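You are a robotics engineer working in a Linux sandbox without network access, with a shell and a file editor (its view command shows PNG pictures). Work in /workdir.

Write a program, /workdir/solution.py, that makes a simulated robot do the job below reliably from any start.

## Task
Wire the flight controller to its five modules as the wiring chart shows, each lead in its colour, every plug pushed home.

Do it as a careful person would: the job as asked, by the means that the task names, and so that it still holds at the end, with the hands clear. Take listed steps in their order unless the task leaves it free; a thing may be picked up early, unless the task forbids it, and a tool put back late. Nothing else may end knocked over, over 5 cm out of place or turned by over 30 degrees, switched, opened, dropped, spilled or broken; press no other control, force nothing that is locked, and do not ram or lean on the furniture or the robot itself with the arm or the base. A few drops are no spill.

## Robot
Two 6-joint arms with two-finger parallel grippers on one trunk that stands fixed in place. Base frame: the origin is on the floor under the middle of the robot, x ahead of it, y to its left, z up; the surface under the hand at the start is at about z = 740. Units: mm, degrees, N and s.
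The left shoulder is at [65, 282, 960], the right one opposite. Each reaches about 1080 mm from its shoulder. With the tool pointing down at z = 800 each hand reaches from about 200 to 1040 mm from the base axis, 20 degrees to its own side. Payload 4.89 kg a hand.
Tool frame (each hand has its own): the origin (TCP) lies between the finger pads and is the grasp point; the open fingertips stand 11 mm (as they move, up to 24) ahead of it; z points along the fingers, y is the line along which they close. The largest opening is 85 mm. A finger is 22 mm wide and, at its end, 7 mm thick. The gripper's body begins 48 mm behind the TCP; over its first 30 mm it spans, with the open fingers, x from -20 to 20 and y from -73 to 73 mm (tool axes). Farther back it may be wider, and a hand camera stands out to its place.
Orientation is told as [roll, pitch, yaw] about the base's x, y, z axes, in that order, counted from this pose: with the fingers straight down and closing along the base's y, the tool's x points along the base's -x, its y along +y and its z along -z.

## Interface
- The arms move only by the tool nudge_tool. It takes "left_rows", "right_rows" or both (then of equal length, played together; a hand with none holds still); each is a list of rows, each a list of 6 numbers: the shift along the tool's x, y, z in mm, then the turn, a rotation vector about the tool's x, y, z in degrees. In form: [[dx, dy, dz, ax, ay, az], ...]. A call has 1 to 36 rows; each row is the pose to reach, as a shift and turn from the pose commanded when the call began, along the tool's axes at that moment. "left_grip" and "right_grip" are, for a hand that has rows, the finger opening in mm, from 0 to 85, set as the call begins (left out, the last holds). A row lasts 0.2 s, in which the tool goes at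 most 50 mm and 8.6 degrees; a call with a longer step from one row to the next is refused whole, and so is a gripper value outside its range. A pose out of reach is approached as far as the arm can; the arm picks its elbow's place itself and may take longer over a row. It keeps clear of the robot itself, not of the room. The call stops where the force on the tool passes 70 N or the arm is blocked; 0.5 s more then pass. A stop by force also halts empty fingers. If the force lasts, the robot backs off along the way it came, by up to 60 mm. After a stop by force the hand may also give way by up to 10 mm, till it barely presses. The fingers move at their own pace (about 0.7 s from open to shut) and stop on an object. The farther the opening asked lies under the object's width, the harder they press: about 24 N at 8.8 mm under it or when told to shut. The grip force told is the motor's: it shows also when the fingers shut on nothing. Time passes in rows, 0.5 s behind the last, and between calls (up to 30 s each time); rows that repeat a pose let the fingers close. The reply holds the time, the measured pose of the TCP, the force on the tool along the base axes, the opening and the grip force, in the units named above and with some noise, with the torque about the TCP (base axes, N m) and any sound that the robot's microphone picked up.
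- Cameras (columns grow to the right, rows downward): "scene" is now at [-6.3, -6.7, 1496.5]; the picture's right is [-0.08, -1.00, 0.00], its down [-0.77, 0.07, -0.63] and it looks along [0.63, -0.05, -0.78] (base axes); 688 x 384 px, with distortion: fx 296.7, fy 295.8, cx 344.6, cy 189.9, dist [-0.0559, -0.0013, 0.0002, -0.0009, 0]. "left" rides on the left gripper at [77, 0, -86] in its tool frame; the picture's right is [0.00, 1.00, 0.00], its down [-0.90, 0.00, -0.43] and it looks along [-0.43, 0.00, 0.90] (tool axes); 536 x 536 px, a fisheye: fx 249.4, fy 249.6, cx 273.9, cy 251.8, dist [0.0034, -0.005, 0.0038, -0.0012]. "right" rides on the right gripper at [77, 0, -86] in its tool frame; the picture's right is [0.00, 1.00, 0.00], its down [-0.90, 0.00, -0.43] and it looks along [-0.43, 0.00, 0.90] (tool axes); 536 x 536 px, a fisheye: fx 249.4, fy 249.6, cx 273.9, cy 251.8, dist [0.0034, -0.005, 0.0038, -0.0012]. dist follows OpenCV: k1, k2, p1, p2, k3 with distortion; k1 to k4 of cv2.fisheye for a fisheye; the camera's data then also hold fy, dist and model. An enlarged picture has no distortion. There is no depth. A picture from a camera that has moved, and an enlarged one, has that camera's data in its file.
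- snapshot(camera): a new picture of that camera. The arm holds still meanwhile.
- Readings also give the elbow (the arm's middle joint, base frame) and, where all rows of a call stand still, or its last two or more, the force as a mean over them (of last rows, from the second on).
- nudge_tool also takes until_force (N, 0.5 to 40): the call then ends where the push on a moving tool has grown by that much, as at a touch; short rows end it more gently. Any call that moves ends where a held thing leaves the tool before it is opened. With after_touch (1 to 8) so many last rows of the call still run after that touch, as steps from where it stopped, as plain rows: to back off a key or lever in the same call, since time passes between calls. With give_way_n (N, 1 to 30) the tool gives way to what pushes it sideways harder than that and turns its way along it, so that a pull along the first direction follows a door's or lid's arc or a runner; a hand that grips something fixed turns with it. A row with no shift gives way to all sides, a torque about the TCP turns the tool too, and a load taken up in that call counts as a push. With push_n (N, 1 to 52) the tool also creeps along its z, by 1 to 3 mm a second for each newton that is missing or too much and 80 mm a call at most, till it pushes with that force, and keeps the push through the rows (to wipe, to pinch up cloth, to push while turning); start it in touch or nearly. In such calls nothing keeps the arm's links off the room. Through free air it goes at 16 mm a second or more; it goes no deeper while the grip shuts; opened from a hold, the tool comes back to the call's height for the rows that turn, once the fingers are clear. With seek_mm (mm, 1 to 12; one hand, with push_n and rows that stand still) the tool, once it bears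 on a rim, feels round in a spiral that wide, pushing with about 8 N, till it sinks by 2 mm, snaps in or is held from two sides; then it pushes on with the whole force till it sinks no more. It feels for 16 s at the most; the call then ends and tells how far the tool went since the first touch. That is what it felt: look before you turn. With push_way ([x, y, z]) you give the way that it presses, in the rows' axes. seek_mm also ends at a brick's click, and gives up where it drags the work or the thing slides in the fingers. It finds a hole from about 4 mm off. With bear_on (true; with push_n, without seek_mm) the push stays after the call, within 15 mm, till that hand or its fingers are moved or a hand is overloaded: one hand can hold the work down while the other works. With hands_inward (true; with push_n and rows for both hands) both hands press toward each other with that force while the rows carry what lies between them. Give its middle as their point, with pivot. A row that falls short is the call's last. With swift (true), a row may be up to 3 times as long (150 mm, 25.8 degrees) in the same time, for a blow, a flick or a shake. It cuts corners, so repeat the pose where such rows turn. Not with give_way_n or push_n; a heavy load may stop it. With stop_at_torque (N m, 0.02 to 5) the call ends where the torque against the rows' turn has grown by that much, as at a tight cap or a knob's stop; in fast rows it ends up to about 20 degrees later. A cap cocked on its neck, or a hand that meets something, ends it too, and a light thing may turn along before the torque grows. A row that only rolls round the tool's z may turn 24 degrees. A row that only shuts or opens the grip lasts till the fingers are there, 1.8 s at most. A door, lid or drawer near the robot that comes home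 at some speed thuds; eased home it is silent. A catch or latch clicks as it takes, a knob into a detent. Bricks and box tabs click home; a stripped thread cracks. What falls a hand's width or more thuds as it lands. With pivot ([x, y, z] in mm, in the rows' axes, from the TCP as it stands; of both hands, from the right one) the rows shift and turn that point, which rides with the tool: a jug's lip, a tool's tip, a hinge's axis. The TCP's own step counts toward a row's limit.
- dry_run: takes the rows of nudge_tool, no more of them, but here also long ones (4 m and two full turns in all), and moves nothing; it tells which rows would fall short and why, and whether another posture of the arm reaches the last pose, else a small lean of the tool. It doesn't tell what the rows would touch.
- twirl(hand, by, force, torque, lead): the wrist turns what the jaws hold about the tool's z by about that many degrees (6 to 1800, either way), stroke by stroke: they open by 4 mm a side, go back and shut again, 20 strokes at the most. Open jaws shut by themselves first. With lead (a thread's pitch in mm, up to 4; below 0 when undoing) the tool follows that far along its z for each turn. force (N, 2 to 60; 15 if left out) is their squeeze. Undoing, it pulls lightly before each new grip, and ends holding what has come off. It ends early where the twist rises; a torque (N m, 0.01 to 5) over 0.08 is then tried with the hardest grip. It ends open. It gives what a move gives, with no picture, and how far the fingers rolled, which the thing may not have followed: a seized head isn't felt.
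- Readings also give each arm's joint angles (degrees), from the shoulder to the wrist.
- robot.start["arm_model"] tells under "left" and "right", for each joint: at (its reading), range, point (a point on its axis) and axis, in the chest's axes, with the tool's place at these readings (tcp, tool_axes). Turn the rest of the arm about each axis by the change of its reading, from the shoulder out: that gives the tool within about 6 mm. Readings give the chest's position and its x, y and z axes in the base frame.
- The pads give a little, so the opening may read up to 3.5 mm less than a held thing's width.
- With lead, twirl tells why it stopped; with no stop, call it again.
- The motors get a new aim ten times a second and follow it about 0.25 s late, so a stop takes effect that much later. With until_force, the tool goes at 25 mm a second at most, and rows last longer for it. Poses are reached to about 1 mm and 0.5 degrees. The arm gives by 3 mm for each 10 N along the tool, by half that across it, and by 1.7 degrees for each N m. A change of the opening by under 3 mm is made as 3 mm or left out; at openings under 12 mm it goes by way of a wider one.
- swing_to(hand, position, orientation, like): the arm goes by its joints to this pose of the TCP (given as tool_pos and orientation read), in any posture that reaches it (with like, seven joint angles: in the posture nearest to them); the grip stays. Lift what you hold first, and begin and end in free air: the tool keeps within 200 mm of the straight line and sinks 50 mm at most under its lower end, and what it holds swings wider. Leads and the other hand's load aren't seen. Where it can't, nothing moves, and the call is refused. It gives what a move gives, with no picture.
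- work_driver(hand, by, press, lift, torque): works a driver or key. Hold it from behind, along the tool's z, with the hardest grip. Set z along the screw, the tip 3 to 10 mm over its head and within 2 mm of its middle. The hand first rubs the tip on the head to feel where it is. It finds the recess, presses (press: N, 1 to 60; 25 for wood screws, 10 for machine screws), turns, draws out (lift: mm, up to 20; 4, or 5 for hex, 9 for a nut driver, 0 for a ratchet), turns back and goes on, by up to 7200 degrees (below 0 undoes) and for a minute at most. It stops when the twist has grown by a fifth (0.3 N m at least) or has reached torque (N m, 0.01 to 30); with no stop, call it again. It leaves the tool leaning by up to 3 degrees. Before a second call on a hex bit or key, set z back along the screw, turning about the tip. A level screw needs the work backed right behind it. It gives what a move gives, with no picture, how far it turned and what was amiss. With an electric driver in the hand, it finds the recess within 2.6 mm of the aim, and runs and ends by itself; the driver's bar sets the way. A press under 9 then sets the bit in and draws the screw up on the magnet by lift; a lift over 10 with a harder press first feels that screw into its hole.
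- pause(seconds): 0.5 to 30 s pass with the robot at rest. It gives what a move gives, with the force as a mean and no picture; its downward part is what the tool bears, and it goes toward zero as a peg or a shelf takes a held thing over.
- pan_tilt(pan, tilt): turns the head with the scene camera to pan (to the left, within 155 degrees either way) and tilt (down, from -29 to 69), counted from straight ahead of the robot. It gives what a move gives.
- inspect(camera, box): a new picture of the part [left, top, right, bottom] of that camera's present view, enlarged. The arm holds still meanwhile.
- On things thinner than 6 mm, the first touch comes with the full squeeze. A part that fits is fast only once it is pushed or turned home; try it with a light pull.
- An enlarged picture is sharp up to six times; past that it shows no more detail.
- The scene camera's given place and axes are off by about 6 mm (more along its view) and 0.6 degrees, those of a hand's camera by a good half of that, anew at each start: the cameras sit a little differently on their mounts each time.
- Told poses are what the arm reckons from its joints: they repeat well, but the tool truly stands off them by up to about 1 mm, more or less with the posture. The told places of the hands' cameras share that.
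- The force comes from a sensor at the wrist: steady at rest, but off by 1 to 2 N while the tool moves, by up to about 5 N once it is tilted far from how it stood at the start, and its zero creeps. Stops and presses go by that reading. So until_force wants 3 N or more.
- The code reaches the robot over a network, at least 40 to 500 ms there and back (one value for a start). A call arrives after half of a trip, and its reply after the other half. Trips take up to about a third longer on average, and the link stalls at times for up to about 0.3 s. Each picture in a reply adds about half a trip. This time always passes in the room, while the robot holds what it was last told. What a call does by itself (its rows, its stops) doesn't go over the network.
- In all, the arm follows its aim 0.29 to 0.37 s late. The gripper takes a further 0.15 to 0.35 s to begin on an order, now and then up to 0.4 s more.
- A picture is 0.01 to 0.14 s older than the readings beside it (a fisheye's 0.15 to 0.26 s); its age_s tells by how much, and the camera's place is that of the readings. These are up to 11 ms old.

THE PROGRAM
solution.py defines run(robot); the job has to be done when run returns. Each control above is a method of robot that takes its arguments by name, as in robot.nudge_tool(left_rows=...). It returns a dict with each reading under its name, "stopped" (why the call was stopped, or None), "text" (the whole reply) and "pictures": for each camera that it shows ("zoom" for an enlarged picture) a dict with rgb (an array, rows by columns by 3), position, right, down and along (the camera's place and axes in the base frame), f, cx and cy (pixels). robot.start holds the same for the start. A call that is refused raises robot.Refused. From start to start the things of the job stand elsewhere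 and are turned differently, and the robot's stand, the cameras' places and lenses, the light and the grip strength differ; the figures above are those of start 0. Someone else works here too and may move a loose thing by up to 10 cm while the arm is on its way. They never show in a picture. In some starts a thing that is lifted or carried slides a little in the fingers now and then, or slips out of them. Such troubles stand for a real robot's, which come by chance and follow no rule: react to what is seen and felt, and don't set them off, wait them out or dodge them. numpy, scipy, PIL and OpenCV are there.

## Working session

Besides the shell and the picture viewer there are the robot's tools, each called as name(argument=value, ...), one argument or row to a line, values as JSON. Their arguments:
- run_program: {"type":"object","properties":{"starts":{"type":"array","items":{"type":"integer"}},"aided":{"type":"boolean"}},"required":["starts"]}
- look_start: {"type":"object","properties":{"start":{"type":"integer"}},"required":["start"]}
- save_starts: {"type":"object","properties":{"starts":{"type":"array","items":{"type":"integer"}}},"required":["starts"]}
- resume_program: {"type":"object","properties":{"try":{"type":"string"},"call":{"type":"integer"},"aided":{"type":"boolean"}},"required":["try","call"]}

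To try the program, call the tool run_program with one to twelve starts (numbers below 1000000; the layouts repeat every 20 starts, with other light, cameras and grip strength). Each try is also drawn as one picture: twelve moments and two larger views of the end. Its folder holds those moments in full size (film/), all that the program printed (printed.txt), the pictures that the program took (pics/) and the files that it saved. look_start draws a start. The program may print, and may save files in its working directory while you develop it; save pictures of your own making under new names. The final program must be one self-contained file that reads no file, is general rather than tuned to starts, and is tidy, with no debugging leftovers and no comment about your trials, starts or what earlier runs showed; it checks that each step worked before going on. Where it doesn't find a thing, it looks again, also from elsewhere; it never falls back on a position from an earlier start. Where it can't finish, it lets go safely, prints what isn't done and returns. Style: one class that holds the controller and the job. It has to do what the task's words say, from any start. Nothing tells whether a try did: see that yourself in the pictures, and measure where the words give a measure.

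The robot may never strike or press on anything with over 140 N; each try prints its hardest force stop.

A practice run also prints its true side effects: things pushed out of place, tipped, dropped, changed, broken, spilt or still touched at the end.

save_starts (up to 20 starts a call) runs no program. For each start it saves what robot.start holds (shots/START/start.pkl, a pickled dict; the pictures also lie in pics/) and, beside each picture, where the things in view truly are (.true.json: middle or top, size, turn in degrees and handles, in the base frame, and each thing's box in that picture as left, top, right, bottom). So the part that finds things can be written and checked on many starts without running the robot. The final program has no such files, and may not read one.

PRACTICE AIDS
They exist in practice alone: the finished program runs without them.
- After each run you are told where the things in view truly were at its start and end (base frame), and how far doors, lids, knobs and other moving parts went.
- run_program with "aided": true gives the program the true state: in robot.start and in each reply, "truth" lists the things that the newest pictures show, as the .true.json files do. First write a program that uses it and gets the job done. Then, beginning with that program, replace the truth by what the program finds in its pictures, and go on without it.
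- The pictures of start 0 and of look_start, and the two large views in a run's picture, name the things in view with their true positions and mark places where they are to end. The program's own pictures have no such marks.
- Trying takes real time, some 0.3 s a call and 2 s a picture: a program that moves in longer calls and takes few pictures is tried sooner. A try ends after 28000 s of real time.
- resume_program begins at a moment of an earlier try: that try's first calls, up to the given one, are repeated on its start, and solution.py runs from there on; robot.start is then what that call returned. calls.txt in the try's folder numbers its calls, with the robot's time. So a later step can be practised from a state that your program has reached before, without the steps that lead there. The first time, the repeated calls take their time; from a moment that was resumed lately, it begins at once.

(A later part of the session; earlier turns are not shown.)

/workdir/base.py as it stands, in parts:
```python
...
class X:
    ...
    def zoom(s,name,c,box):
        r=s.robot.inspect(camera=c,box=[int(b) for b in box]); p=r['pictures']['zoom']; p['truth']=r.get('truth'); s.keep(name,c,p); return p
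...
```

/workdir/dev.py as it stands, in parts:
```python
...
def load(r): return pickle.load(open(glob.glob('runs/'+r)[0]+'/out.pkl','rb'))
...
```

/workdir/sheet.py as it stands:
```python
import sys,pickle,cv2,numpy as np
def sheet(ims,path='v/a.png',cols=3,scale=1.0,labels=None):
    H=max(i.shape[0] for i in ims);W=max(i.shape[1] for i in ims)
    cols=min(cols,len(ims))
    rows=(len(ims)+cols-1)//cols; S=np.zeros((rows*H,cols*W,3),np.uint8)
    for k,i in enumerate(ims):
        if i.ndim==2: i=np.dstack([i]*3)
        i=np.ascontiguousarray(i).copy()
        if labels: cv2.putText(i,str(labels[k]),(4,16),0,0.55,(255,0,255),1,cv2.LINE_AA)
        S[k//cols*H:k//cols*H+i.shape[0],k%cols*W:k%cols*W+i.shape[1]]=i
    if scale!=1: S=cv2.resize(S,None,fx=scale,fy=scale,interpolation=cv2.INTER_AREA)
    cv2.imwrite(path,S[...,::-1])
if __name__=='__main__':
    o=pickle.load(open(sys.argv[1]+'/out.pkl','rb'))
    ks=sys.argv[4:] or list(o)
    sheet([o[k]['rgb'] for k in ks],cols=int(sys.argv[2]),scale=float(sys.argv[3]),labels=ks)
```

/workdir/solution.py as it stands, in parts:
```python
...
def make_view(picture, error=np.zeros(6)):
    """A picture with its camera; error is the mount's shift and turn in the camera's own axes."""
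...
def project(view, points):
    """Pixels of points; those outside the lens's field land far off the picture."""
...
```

run_program(
  starts=[252,253,254,255,256,257,258,259,263,268,270,274],
)

```text
start 252: the program ran to its end; ended at 845 s after 349 calls; force stops 0; side effects: none; picture: runs/026_start252/film.png
truly, at the start (base frame, mm): red lead middle [671.0, -424.0, 743.0]; red plug middle [701.0, -316.0, 746.0], turned -27.0 degrees; red plug middle [741.0, -336.0, 746.0], turned -27.0 degrees; yellow lead middle [825.0, 365.0, 745.0]; yellow plug middle [816.0, 256.0, 747.0], turned -180.0 degrees; yellow plug middle [845.0, 261.0, 746.0], turned -165.0 degrees; green lead middle [764.0, 329.0, 743.0]; green plug middle [704.0, 235.0, 746.0], turned -21.0 degrees; green plug middle [745.0, 219.0, 746.0], turned -21.0 degrees; blue lead middle [827.0, -452.0, 743.0]; blue plug middle [817.0, -341.0, 746.0], turned -6.0 degrees; blue plug middle [861.0, -346.0, 746.0], turned -6.0 degrees; white lead middle [923.0, 330.0, 743.0]; white plug middle [926.0, 219.0, 746.0], turned 8.0 degrees; white plug middle [966.0, 227.0, 746.0], turned 12.0 degrees
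truly, at the end (base frame, mm): red lead middle [820.0, -6.0, 824.0]; red plug middle [824.0, -50.0, 787.0], turned 83.0 degrees; red plug middle [746.0, 22.0, 787.0], turned 155.0 degrees; yellow lead middle [776.0, 25.0, 818.0]; yellow plug middle [824.0, 94.0, 787.0], turned -127.0 degrees; yellow plug middle [746.0, -14.0, 787.0], turned -128.0 degrees; green lead middle [793.0, -102.0, 851.0]; green plug middle [746.0, -50.0, 787.0], turned -157.0 degrees; green plug middle [824.0, -194.0, 787.0], turned 130.0 degrees; blue lead middle [815.0, -58.0, 816.0]; blue plug middle [746.0, -86.0, 787.0], turned 23.0 degrees; blue plug middle [824.0, 22.0, 787.0], turned 86.0 degrees; white lead middle [806.0, -76.0, 829.0]; white plug middle [746.0, -122.0, 787.0], turned -157.0 degrees; white plug middle [824.0, -122.0, 787.0], turned 130.0 degrees
yellow lead in work: a plug sits too askew in the fingers
All five leads are plugged in.

start 253: the program ran to its end; ended at 706 s after 317 calls; force stops 0; side effects: none; picture: runs/026_start253/film.png
truly, at the start (base frame, mm): red lead middle [644.0, -223.0, 743.0]; red plug middle [581.0, -131.0, 746.0], turned 23.0 degrees; red plug middle [621.0, -113.0, 746.0], turned 23.0 degrees; yellow lead middle [831.0, 447.0, 744.0]; yellow plug middle [775.0, 350.0, 746.0], turned -18.0 degrees; yellow plug middle [817.0, 335.0, 747.0], turned -22.0 degrees; green lead middle [674.0, 403.0, 743.0]; green plug middle [639.0, 296.0, 746.0], turned -7.0 degrees; green plug middle [683.0, 291.0, 746.0], turned -7.0 degrees; blue lead middle [805.0, -341.0, 743.0]; blue plug middle [803.0, -229.0, 746.0], turned -11.0 degrees; blue plug middle [847.0, -238.0, 746.0], turned -11.0 degrees; white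 lead middle [864.0, 337.0, 743.0]; white plug middle [886.0, 227.0, 746.0], turned 23.0 degrees; white plug middle [927.0, 244.0, 746.0], turned 22.0 degrees
truly, at the end (base frame, mm): red lead middle [769.0, 94.0, 825.0]; red plug middle [774.0, 50.0, 787.0], turned 81.0 degrees; red plug middle [696.0, 122.0, 787.0], turned 156.0 degrees; yellow lead middle [761.0, 131.0, 822.0]; yellow plug middle [774.0, 194.0, 787.0], turned 144.0 degrees; yellow plug middle [696.0, 86.0, 787.0], turned 69.0 degrees; green lead middle [738.0, -8.0, 848.0]; green plug middle [696.0, 50.0, 787.0], turned -157.0 degrees; green plug middle [774.0, -94.0, 787.0], turned 128.0 degrees; blue lead middle [764.0, 43.0, 817.0]; blue plug middle [696.0, 14.0, 787.0], turned 22.0 degrees; blue plug middle [774.0, 122.0, 787.0], turned 84.0 degrees; white lead middle [753.0, -18.0, 891.0]; white plug middle [774.0, -22.0, 787.0], turned 135.0 degrees; white plug middle [696.0, -22.0, 787.0], turned -157.0 degrees
All five leads are plugged in.

start 254: the program ran to its end; ended at 774 s after 339 calls; force stops 0; side effects: none; picture: runs/026_start254/film.png
truly, at the start (base frame, mm): red lead middle [640.0, -282.0, 743.0]; red plug middle [590.0, -182.0, 746.0], turned 15.0 degrees; red plug middle [632.0, -171.0, 746.0], turned 15.0 degrees; yellow lead middle [792.0, 458.0, 745.0]; yellow plug middle [765.0, 356.0, 747.0], turned -10.0 degrees; yellow plug middle [793.0, 343.0, 747.0], turned -9.0 degrees; green lead middle [711.0, 404.0, 743.0]; green plug middle [641.0, 315.0, 746.0], turned -28.0 degrees; green plug middle [681.0, 298.0, 746.0], turned -26.0 degrees; blue lead middle [811.0, -287.0, 743.0]; blue plug middle [788.0, -178.0, 746.0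], turned 1.0 degrees; blue plug middle [832.0, -177.0, 746.0], turned 0.0 degrees; white lead middle [824.0, 382.0, 743.0]; white plug middle [861.0, 277.0, 746.0], turned 30.0 degrees; white plug middle [898.0, 300.0, 746.0], turned 30.0 degrees
truly, at the end (base frame, mm): red lead middle [769.0, 93.0, 824.0]; red plug middle [774.0, 50.0, 787.0], turned 82.0 degrees; red plug middle [696.0, 122.0, 787.0], turned 154.0 degrees; yellow lead middle [760.0, 133.0, 821.0]; yellow plug middle [774.0, 194.0, 787.0], turned 143.0 degrees; yellow plug middle [696.0, 86.0, 787.0], turned 79.0 degrees; green lead middle [745.0, -4.0, 854.0]; green plug middle [696.0, 50.0, 787.0], turned -157.0 degrees; green plug middle [774.0, -94.0, 787.0], turned 129.0 degrees; blue lead middle [765.0, 42.0, 816.0]; blue plug middle [696.0, 14.0, 787.0], turned 23.0 degrees; blue plug middle [774.0, 122.0, 787.0], turned 86.0 degrees; white lead middle [756.0, 25.0, 830.0]; white plug middle [696.0, -22.0, 787.0], turned -157.0 degrees; white plug middle [774.0, -22.0, 787.0], turned 131.0 degrees
green lead in work: a plug slipped out of the fingers
All five leads are plugged in.

start 255: the program ran to its end; ended at 723 s after 325 calls; force stops 0; side effects: none; picture: runs/026_start255/film.png
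truly, at the start (base frame, mm): red lead middle [636.0, -238.0, 743.0]; red plug middle [565.0, -152.0, 746.0], turned 28.0 degrees; red plug middle [604.0, -131.0, 746.0], turned 28.0 degrees; yellow lead middle [779.0, 379.0, 743.0]; yellow plug middle [778.0, 267.0, 746.0], turned 11.0 degrees; yellow plug middle [821.0, 275.0, 746.0], turned 11.0 degrees; green lead middle [640.0, 279.0, 743.0]; green plug middle [570.0, 192.0, 746.0], turned -27.0 degrees; green plug middle [609.0, 172.0, 746.0], turned -27.0 degrees; blue lead middle [748.0, -312.0, 743.0]; blue plug middle [706.0, -208.0, 746.0], turned 11.0 degrees; blue plug middle [749.0, -200.0, 746.0], turned 11.0 degrees; white lead middle [889.0, 411.0, 743.0]; white plug middle [861.0, 303.0, 746.0], turned -4.0 degrees; white plug middle [905.0, 301.0, 746.0], turned -4.0 degrees
truly, at the end (base frame, mm): red lead middle [769.0, 93.0, 823.0]; red plug middle [774.0, 50.0, 787.0], turned 83.0 degrees; red plug middle [696.0, 122.0, 787.0], turned 155.0 degrees; yellow lead middle [760.0, 133.0, 821.0]; yellow plug middle [774.0, 194.0, 787.0], turned 143.0 degrees; yellow plug middle [696.0, 86.0, 787.0], turned 81.0 degrees; green lead middle [760.0, -1.0, 848.0]; green plug middle [695.0, 50.0, 787.0], turned -157.0 degrees; green plug middle [774.0, -94.0, 787.0], turned 129.0 degrees; blue lead middle [765.0, 41.0, 816.0]; blue plug middle [696.0, 14.0, 787.0], turned 22.0 degrees; blue plug middle [774.0, 122.0, 787.0], turned 86.0 degrees; white lead middle [746.0, 32.0, 839.0]; white plug middle [696.0, -22.0, 787.0], turned -156.0 degrees; white plug middle [774.0, -22.0, 787.0], turned 130.0 degrees
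All five leads are plugged in.

start 256: the program ran to its end; ended at 701 s after 314 calls; force stops 0; side effects: none; picture: runs/026_start256/film.png
truly, at the start (base frame, mm): red lead middle [476.0, -304.0, 743.0]; red plug middle [483.0, -193.0, 746.0], turned -15.0 degrees; red plug middle [526.0, -204.0, 746.0], turned -15.0 degrees; yellow lead middle [715.0, 452.0, 743.0]; yellow plug middle [687.0, 343.0, 746.0], turned -3.0 degrees; yellow plug middle [731.0, 341.0, 746.0], turned -3.0 degrees; green lead middle [506.0, 400.0, 743.0]; green plug middle [510.0, 289.0, 746.0], turned 13.0 degrees; green plug middle [552.0, 299.0, 746.0], turned 13.0 degrees; blue lead middle [714.0, -290.0, 743.0]; blue plug middle [684.0, -182.0, 746.0], turned 4.0 degrees; blue plug middle [728.0, -179.0, 746.0], turned 4.0 degrees; white lead middle [782.0, 330.0, 743.0]; white plug middle [806.0, 220.0, 746.0], turned 27.0 degrees; white plug middle [845.0, 240.0, 746.0], turned 27.0 degrees
truly, at the end (base frame, mm): red lead middle [670.0, 93.0, 825.0]; red plug middle [674.0, 50.0, 787.0], turned 82.0 degrees; red plug middle [596.0, 122.0, 787.0], turned 155.0 degrees; yellow lead middle [660.0, 133.0, 821.0]; yellow plug middle [674.0, 194.0, 787.0], turned 143.0 degrees; yellow plug middle [596.0, 86.0, 787.0], turned 77.0 degrees; green lead middle [643.0, -3.0, 852.0]; green plug middle [595.0, 50.0, 787.0], turned -156.0 degrees; green plug middle [674.0, -94.0, 787.0], turned 129.0 degrees; blue lead middle [663.0, 42.0, 817.0]; blue plug middle [596.0, 14.0, 787.0], turned 23.0 degrees; blue plug middle [674.0, 122.0, 787.0], turned 85.0 degrees; white lead middle [655.0, 23.0, 827.0]; white plug middle [596.0, -22.0, 787.0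], turned -157.0 degrees; white plug middle [674.0, -22.0, 787.0], turned 125.0 degrees
All five leads are plugged in.

start 257: the program ran to its end; ended at 844 s after 370 calls; force stops 0; side effects: none; picture: runs/026_start257/film.png
truly, at the start (base frame, mm): red lead middle [672.0, -305.0, 743.0]; red plug middle [673.0, -193.0, 746.0], turned -12.0 degrees; red plug middle [716.0, -202.0, 746.0], turned -12.0 degrees; yellow lead middle [952.0, 308.0, 743.0]; yellow plug middle [939.0, 197.0, 746.0], turned 4.0 degrees; yellow plug middle [982.0, 200.0, 746.0], turned 4.0 degrees; green lead middle [611.0, 344.0, 743.0]; green plug middle [626.0, 233.0, 746.0], turned 19.0 degrees; green plug middle [668.0, 247.0, 746.0], turned 19.0 degrees; blue lead middle [773.0, -341.0, 743.0]; blue plug middle [812.0, -236.0, 746.0], turned -32.0 degrees; blue plug middle [849.0, -259.0, 746.0], turned -32.0 degrees; white lead middle [917.0, 379.0, 744.0]; white plug middle [904.0, 268.0, 746.0], turned 4.0 degrees; white plug middle [948.0, 272.0, 746.0], turned 5.0 degrees
truly, at the end (base frame, mm): red lead middle [820.0, 95.0, 827.0]; red plug middle [824.0, 50.0, 787.0], turned 82.0 degrees; red plug middle [746.0, 122.0, 787.0], turned 155.0 degrees; yellow lead middle [794.0, 125.0, 883.0]; yellow plug middle [746.0, 86.0, 787.0], turned 74.0 degrees; yellow plug middle [824.0, 194.0, 787.0], turned 144.0 degrees; green lead middle [785.0, -6.0, 843.0]; green plug middle [746.0, 50.0, 787.0], turned -157.0 degrees; green plug middle [824.0, -94.0, 787.0], turned 129.0 degrees; blue lead middle [818.0, 52.0, 874.0]; blue plug middle [824.0, 122.0, 787.0], turned 75.0 degrees; blue plug middle [746.0, 14.0, 787.0], turned 22.0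 degrees; white lead middle [805.0, -14.0, 890.0]; white plug middle [824.0, -22.0, 787.0], turned 136.0 degrees; white plug middle [746.0, -22.0, 787.0], turned -157.0 degrees
blue lead in work: a plug slipped out of the fingers
blue lead in work: a plug slipped out of the fingers
white lead in work: a plug slipped out of the fingers
All five leads are plugged in.

start 258: the program ran to its end; ended at 720 s after 312 calls; force stops 0; side effects: none; picture: runs/026_start258/film.png
truly, at the start (base frame, mm): red lead middle [639.0, -494.0, 743.0]; red plug middle [601.0, -388.0, 746.0], turned 9.0 degrees; red plug middle [644.0, -382.0, 746.0], turned 9.0 degrees; yellow lead middle [642.0, 258.0, 743.0]; yellow plug middle [677.0, 152.0, 746.0], turned 29.0 degrees; yellow plug middle [715.0, 174.0, 746.0], turned 29.0 degrees; green lead middle [498.0, 258.0, 743.0]; green plug middle [471.0, 149.0, 746.0], turned -3.0 degrees; green plug middle [515.0, 147.0, 746.0], turned -3.0 degrees; blue lead middle [570.0, -437.0, 743.0]; blue plug middle [543.0, -328.0, 746.0], turned 2.0 degrees; blue plug middle [587.0, -326.0, 746.0], turned 2.0 degrees; white lead middle [829.0, 180.0, 743.0]; white plug middle [839.0, 68.0, 746.0], turned 16.0 degrees; white plug middle [881.0, 81.0, 746.0], turned 16.0 degrees
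truly, at the end (base frame, mm): red lead middle [670.0, -44.0, 865.0]; red plug middle [596.0, -28.0, 787.0], turned 148.0 degrees; red plug middle [674.0, -100.0, 787.0], turned 83.0 degrees; yellow lead middle [660.0, -17.0, 822.0]; yellow plug middle [674.0, 44.0, 787.0], turned 144.0 degrees; yellow plug middle [596.0, -64.0, 787.0], turned 69.0 degrees; green lead middle [662.0, -150.0, 846.0]; green plug middle [596.0, -100.0, 787.0], turned -156.0 degrees; green plug middle [674.0, -244.0, 787.0], turned 128.0 degrees; blue lead middle [653.0, -96.0, 821.0]; blue plug middle [596.0, -136.0, 787.0], turned 22.0 degrees; blue plug middle [674.0, -28.0, 787.0], turned 84.0 degrees; white lead middle [645.0, -119.0, 835.0]; white plug middle [596.0, -172.0, 787.0], turned -157.0 degrees; white plug middle [674.0, -172.0, 787.0], turned 130.0 degrees
All five leads are plugged in.

start 259: the program ran to its end; ended at 779 s after 317 calls; force stops 0; side effects: none; picture: runs/026_start259/film.png
truly, at the start (base frame, mm): red lead middle [580.0, -185.0, 743.0]; red plug middle [540.0, -80.0, 746.0], turned 10.0 degrees; red plug middle [583.0, -73.0, 746.0], turned 10.0 degrees; yellow lead middle [695.0, 394.0, 743.0]; yellow plug middle [731.0, 288.0, 746.0], turned 30.0 degrees; yellow plug middle [769.0, 310.0, 746.0], turned 30.0 degrees; green lead middle [574.0, 323.0, 743.0]; green plug middle [531.0, 220.0, 746.0], turned -11.0 degrees; green plug middle [574.0, 211.0, 746.0], turned -11.0 degrees; blue lead middle [868.0, -326.0, 743.0]; blue plug middle [808.0, -231.0, 746.0], turned 21.0 degrees; blue plug middle [849.0, -216.0, 746.0], turned 21.0 degrees; white lead middle [828.0, 287.0, 743.0]; white plug middle [814.0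, 174.0, 746.0], turned 8.0 degrees; white plug middle [857.0, 180.0, 746.0], turned 8.0 degrees
truly, at the end (base frame, mm): red lead middle [719.0, 93.0, 825.0]; red plug middle [724.0, 50.0, 787.0], turned 82.0 degrees; red plug middle [646.0, 122.0, 788.0], turned 154.0 degrees; yellow lead middle [709.0, 134.0, 821.0]; yellow plug middle [724.0, 194.0, 787.0], turned 143.0 degrees; yellow plug middle [646.0, 86.0, 787.0], turned 79.0 degrees; green lead middle [686.0, -9.0, 847.0]; green plug middle [646.0, 50.0, 787.0], turned -157.0 degrees; green plug middle [724.0, -94.0, 787.0], turned 130.0 degrees; blue lead middle [715.0, 42.0, 817.0]; blue plug middle [646.0, 14.0, 787.0], turned 23.0 degrees; blue plug middle [724.0, 122.0, 787.0], turned 87.0 degrees; white lead middle [698.0, -26.0, 893.0]; white plug middle [724.0, -22.0, 787.0], turned 129.0 degrees; white plug middle [646.0, -22.0, 787.0], turned -157.0 degrees
All five leads are plugged in.

start 263: the program ran to its end; ended at 808 s after 324 calls; force stops 0; side effects: none; picture: runs/026_start263/film.png
truly, at the start (base frame, mm): red lead middle [657.0, -254.0, 744.0]; red plug middle [614.0, -149.0, 746.0], turned 12.0 degrees; red plug middle [658.0, -143.0, 746.0], turned 9.0 degrees; yellow lead middle [807.0, 429.0, 743.0]; yellow plug middle [766.0, 325.0, 746.0], turned -10.0 degrees; yellow plug middle [809.0, 317.0, 746.0], turned -10.0 degrees; green lead middle [684.0, 432.0, 743.0]; green plug middle [634.0, 332.0, 746.0], turned -15.0 degrees; green plug middle [677.0, 321.0, 746.0], turned -15.0 degrees; blue lead middle [711.0, -221.0, 744.0]; blue plug middle [738.0, -113.0, 746.0], turned -23.0 degrees; blue plug middle [779.0, -130.0, 746.0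], turned -26.0 degrees; white lead middle [937.0, 397.0, 743.0]; white plug middle [933.0, 285.0, 746.0], turned 9.0 degrees; white plug middle [977.0, 292.0, 746.0], turned 9.0 degrees
truly, at the end (base frame, mm): red lead middle [769.0, 144.0, 824.0]; red plug middle [774.0, 100.0, 787.0], turned 82.0 degrees; red plug middle [696.0, 172.0, 787.0], turned 156.0 degrees; yellow lead middle [760.0, 183.0, 821.0]; yellow plug middle [774.0, 244.0, 787.0], turned 144.0 degrees; yellow plug middle [696.0, 136.0, 787.0], turned 78.0 degrees; green lead middle [761.0, 50.0, 846.0]; green plug middle [696.0, 100.0, 787.0], turned -157.0 degrees; green plug middle [774.0, -44.0, 787.0], turned 129.0 degrees; blue lead middle [722.0, 145.0, 808.0]; blue plug middle [696.0, 64.0, 787.0], turned -36.0 degrees; blue plug middle [774.0, 172.0, 787.0], turned -136.0 degrees; white lead middle [745.0, 82.0, 837.0]; white plug middle [696.0, 28.0, 787.0], turned -156.0 degrees; white plug middle [774.0, 28.0, 787.0], turned 129.0 degrees
All five leads are plugged in.

start 268: the program ran to its end; ended at 874 s after 341 calls; force stops 0; side effects: none; picture: runs/026_start268/film.png
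truly, at the start (base frame, mm): red lead middle [577.0, -205.0, 743.0]; red plug middle [542.0, -99.0, 746.0], turned 7.0 degrees; red plug middle [586.0, -94.0, 746.0], turned 7.0 degrees; yellow lead middle [765.0, 445.0, 744.0]; yellow plug middle [711.0, 346.0, 747.0], turned -24.0 degrees; yellow plug middle [754.0, 334.0, 747.0], turned -18.0 degrees; green lead middle [518.0, 458.0, 743.0]; green plug middle [529.0, 347.0, 746.0], turned 17.0 degrees; green plug middle [571.0, 360.0, 746.0], turned 17.0 degrees; blue lead middle [697.0, -250.0, 743.0]; blue plug middle [710.0, -139.0, 746.0], turned -18.0 degrees; blue plug middle [752.0, -152.0, 746.0], turned -18.0 degrees; white lead middle [772.0, 403.0, 744.0]; white plug middle [818.0, 302.0, 746.0], turned 36.0 degrees; white plug middle [854.0, 325.0, 746.0], turned 38.0 degrees; wiring chart middle [942.0, -5.0, 873.0], turned -94.0 degrees
truly, at the end (base frame, mm): red lead middle [718.0, 142.0, 820.0]; red plug middle [724.0, 100.0, 787.0], turned 83.0 degrees; red plug middle [646.0, 172.0, 787.0], turned 154.0 degrees; yellow lead middle [674.0, 174.0, 818.0]; yellow plug middle [724.0, 244.0, 787.0], turned -135.0 degrees; yellow plug middle [646.0, 136.0, 787.0], turned -114.0 degrees; green lead middle [692.0, 48.0, 850.0]; green plug middle [646.0, 100.0, 787.0], turned -157.0 degrees; green plug middle [724.0, -44.0, 787.0], turned 130.0 degrees; blue lead middle [715.0, 92.0, 816.0]; blue plug middle [646.0, 64.0, 787.0], turned 23.0 degrees; blue plug middle [724.0, 172.0, 787.0], turned 85.0 degrees; white lead middle [707.0, 75.0, 827.0]; white plug middle [646.0, 28.0, 787.0], turned -157.0 degrees; white plug middle [724.0, 28.0, 787.0], turned 128.0 degrees
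yellow lead in work: a plug sits too askew in the fingers
All five leads are plugged in.

start 270: the program ran to its end; ended at 914 s after 394 calls; force stops 0; side effects: none; picture: runs/026_start270/film.png
truly, at the start (base frame, mm): red lead middle [501.0, -348.0, 743.0]; red plug middle [511.0, -237.0, 746.0], turned -17.0 degrees; red plug middle [554.0, -249.0, 746.0], turned -17.0 degrees; yellow lead middle [707.0, 387.0, 744.0]; yellow plug middle [667.0, 279.0, 746.0], turned -7.0 degrees; yellow plug middle [712.0, 279.0, 746.0], turned -11.0 degrees; green lead middle [532.0, 345.0, 743.0]; green plug middle [518.0, 234.0, 746.0], turned 4.0 degrees; green plug middle [562.0, 237.0, 746.0], turned 4.0 degrees; blue lead middle [707.0, -367.0, 743.0]; blue plug middle [677.0, -259.0, 746.0], turned 4.0 degrees; blue plug middle [721.0, -256.0, 746.0], turned 4.0 degrees; white lead middle [779.0, 379.0, 744.0]; white plug middle [776.0, 270.0, 746.0], turned 3.0 degrees; white plug middle [819.0, 272.0, 746.0], turned 11.0 degrees
truly, at the end (base frame, mm): red lead middle [669.0, 43.0, 820.0]; red plug middle [674.0, 0.0, 787.0], turned 83.0 degrees; red plug middle [596.0, 72.0, 787.0], turned 156.0 degrees; yellow lead middle [625.0, 74.0, 824.0]; yellow plug middle [674.0, 144.0, 787.0], turned -136.0 degrees; yellow plug middle [596.0, 36.0, 787.0], turned -117.0 degrees; green lead middle [645.0, -54.0, 854.0]; green plug middle [595.0, 0.0, 787.0], turned -157.0 degrees; green plug middle [674.0, -144.0, 788.0], turned 129.0 degrees; blue lead middle [665.0, -8.0, 816.0]; blue plug middle [596.0, -36.0, 787.0], turned 23.0 degrees; blue plug middle [674.0, 72.0, 787.0], turned 85.0 degrees; white lead middle [656.0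, -26.0, 828.0]; white plug middle [596.0, -72.0, 787.0], turned -157.0 degrees; white plug middle [674.0, -72.0, 787.0], turned 128.0 degrees
red lead in work: a plug slipped out of the fingers
yellow lead in work: a plug sits too askew in the fingers
All five leads are plugged in.

start 274: the program ran to its end; ended at 843 s after 380 calls; force stops 0; side effects: none; picture: runs/026_start274/film.png
truly, at the start (base frame, mm): red lead middle [640.0, -283.0, 743.0]; red plug middle [590.0, -183.0, 746.0], turned 15.0 degrees; red plug middle [632.0, -171.0, 746.0], turned 15.0 degrees; yellow lead middle [792.0, 458.0, 745.0]; yellow plug middle [765.0, 355.0, 747.0], turned -10.0 degrees; yellow plug middle [794.0, 343.0, 747.0], turned -9.0 degrees; green lead middle [711.0, 403.0, 743.0]; green plug middle [641.0, 315.0, 746.0], turned -28.0 degrees; green plug middle [681.0, 297.0, 746.0], turned -26.0 degrees; blue lead middle [810.0, -288.0, 743.0]; blue plug middle [788.0, -178.0, 746.0], turned 0.0 degrees; blue plug middle [832.0, -178.0, 746.0], turned 0.0 degrees; white lead middle [824.0, 382.0, 743.0]; white plug middle [861.0, 276.0, 746.0], turned 30.0 degrees; white plug middle [898.0, 299.0, 746.0], turned 30.0 degrees
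truly, at the end (base frame, mm): red lead middle [771.0, 98.0, 828.0]; red plug middle [774.0, 50.0, 787.0], turned 83.0 degrees; red plug middle [696.0, 122.0, 787.0], turned 155.0 degrees; yellow lead middle [715.0, 133.0, 817.0]; yellow plug middle [696.0, 86.0, 787.0], turned 68.0 degrees; yellow plug middle [774.0, 194.0, 787.0], turned 31.0 degrees; green lead middle [764.0, -1.0, 848.0]; green plug middle [696.0, 50.0, 787.0], turned -157.0 degrees; green plug middle [774.0, -94.0, 787.0], turned 128.0 degrees; blue lead middle [763.0, 43.0, 817.0]; blue plug middle [696.0, 14.0, 787.0], turned 23.0 degrees; blue plug middle [774.0, 122.0, 787.0], turned 84.0 degrees; white lead middle [746.0, 33.0, 840.0]; white plug middle [696.0, -22.0, 787.0], turned -156.0 degrees; white plug middle [774.0, -22.0, 787.0], turned 128.0 degrees
green lead in work: a plug slipped out of the fingers
yellow lead in work: a plug sits too askew in the fingers
All five leads are plugged in.
```

```bash
cd /workdir && cat > t49.py <<'E'
exec(open('dev.py').read())
from PIL import Image
ims=[];L=[]
for run,pt in (('026_start259',[646,122,787]),('026_start270',[674,-144,787])):
    got=[]
    for f in sorted(glob.glob('runs/'+run+'/pics/*zoom.json')):
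        p=json.load(open(f)); p['rgb']=np.array(Image.open(f[:-4]+'png').convert('RGB')); p['position']=np.array(p['position'])
        v=make_view(p); c=project(v,np.array(pt,float)); size=np.array(v.rgb.shape[1::-1])
        mm=v.focal[0]/np.linalg.norm(pt-v.position)
        if np.linalg.norm(c-size/2)/mm<16 and size[0]/mm<220: got.append((f,v,c,mm))
    for f,v,c,mm in got[-3:]:
        h=int(38*mm); x,y=c.astype(int); im=v.rgb[max(y-h,0):y+h,max(x-h,0):x+h]
        ims.append(cv2.resize(im,(450,450),interpolation=cv2.INTER_CUBIC)); L.append(run[-3:]+' '+f.split('/')[-1][:3])
sheet(ims,cols=3,labels=L)
E
python3 t49.py; md5sum solution.py v/solution_025.py; grep -n -i "#.*\(trial\|start \|earlier\|run [0-9]\|debug\|todo\)" solution.py; grep -c "^class " solution.py
```

```text
24e3ba86ccc2ee7669873ee0c8b02a7b  solution.py
24e3ba86ccc2ee7669873ee0c8b02a7b  v/solution_025.py
1
```

View /workdir/v/a.png

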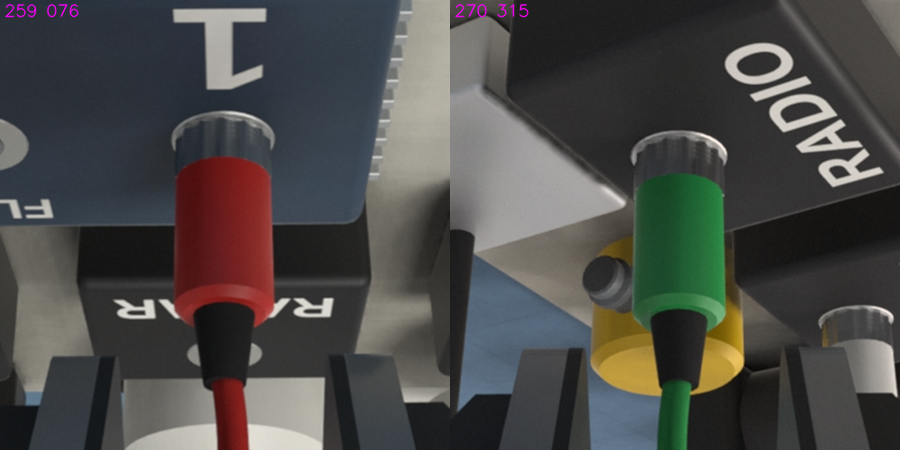

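```bash
cd /workdir && sed -i 's/size\[0\]\/mm<220/size[0]\/mm<400/; s/got\[-3:\]/got[-2:]/; s/cols=3/cols=4/; s/(450,450)/(380,380)/' t49.py && python3 t49.py; grep -c "pop" runs/026_start259/calls.txt runs/026_start270/calls.txt; tail -3 runs/026_start270/calls.txt | cut -c1-200
```

```text
runs/026_start259/calls.txt:0
runs/026_start270/calls.txt:0
392 912.7 s inspect
393 913.3 s inspect
394 913.9 s inspect
```

View /workdir/v/a.png

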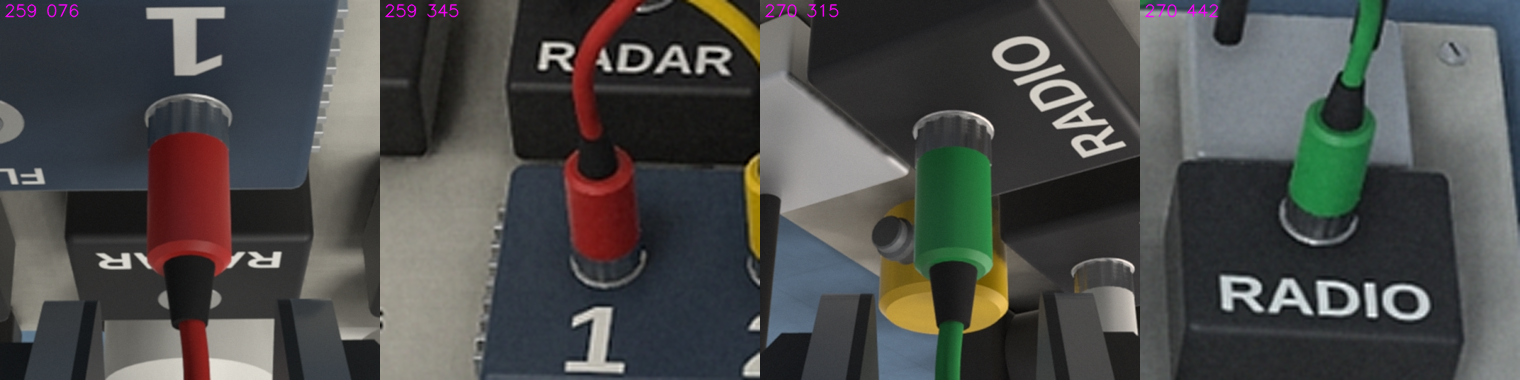

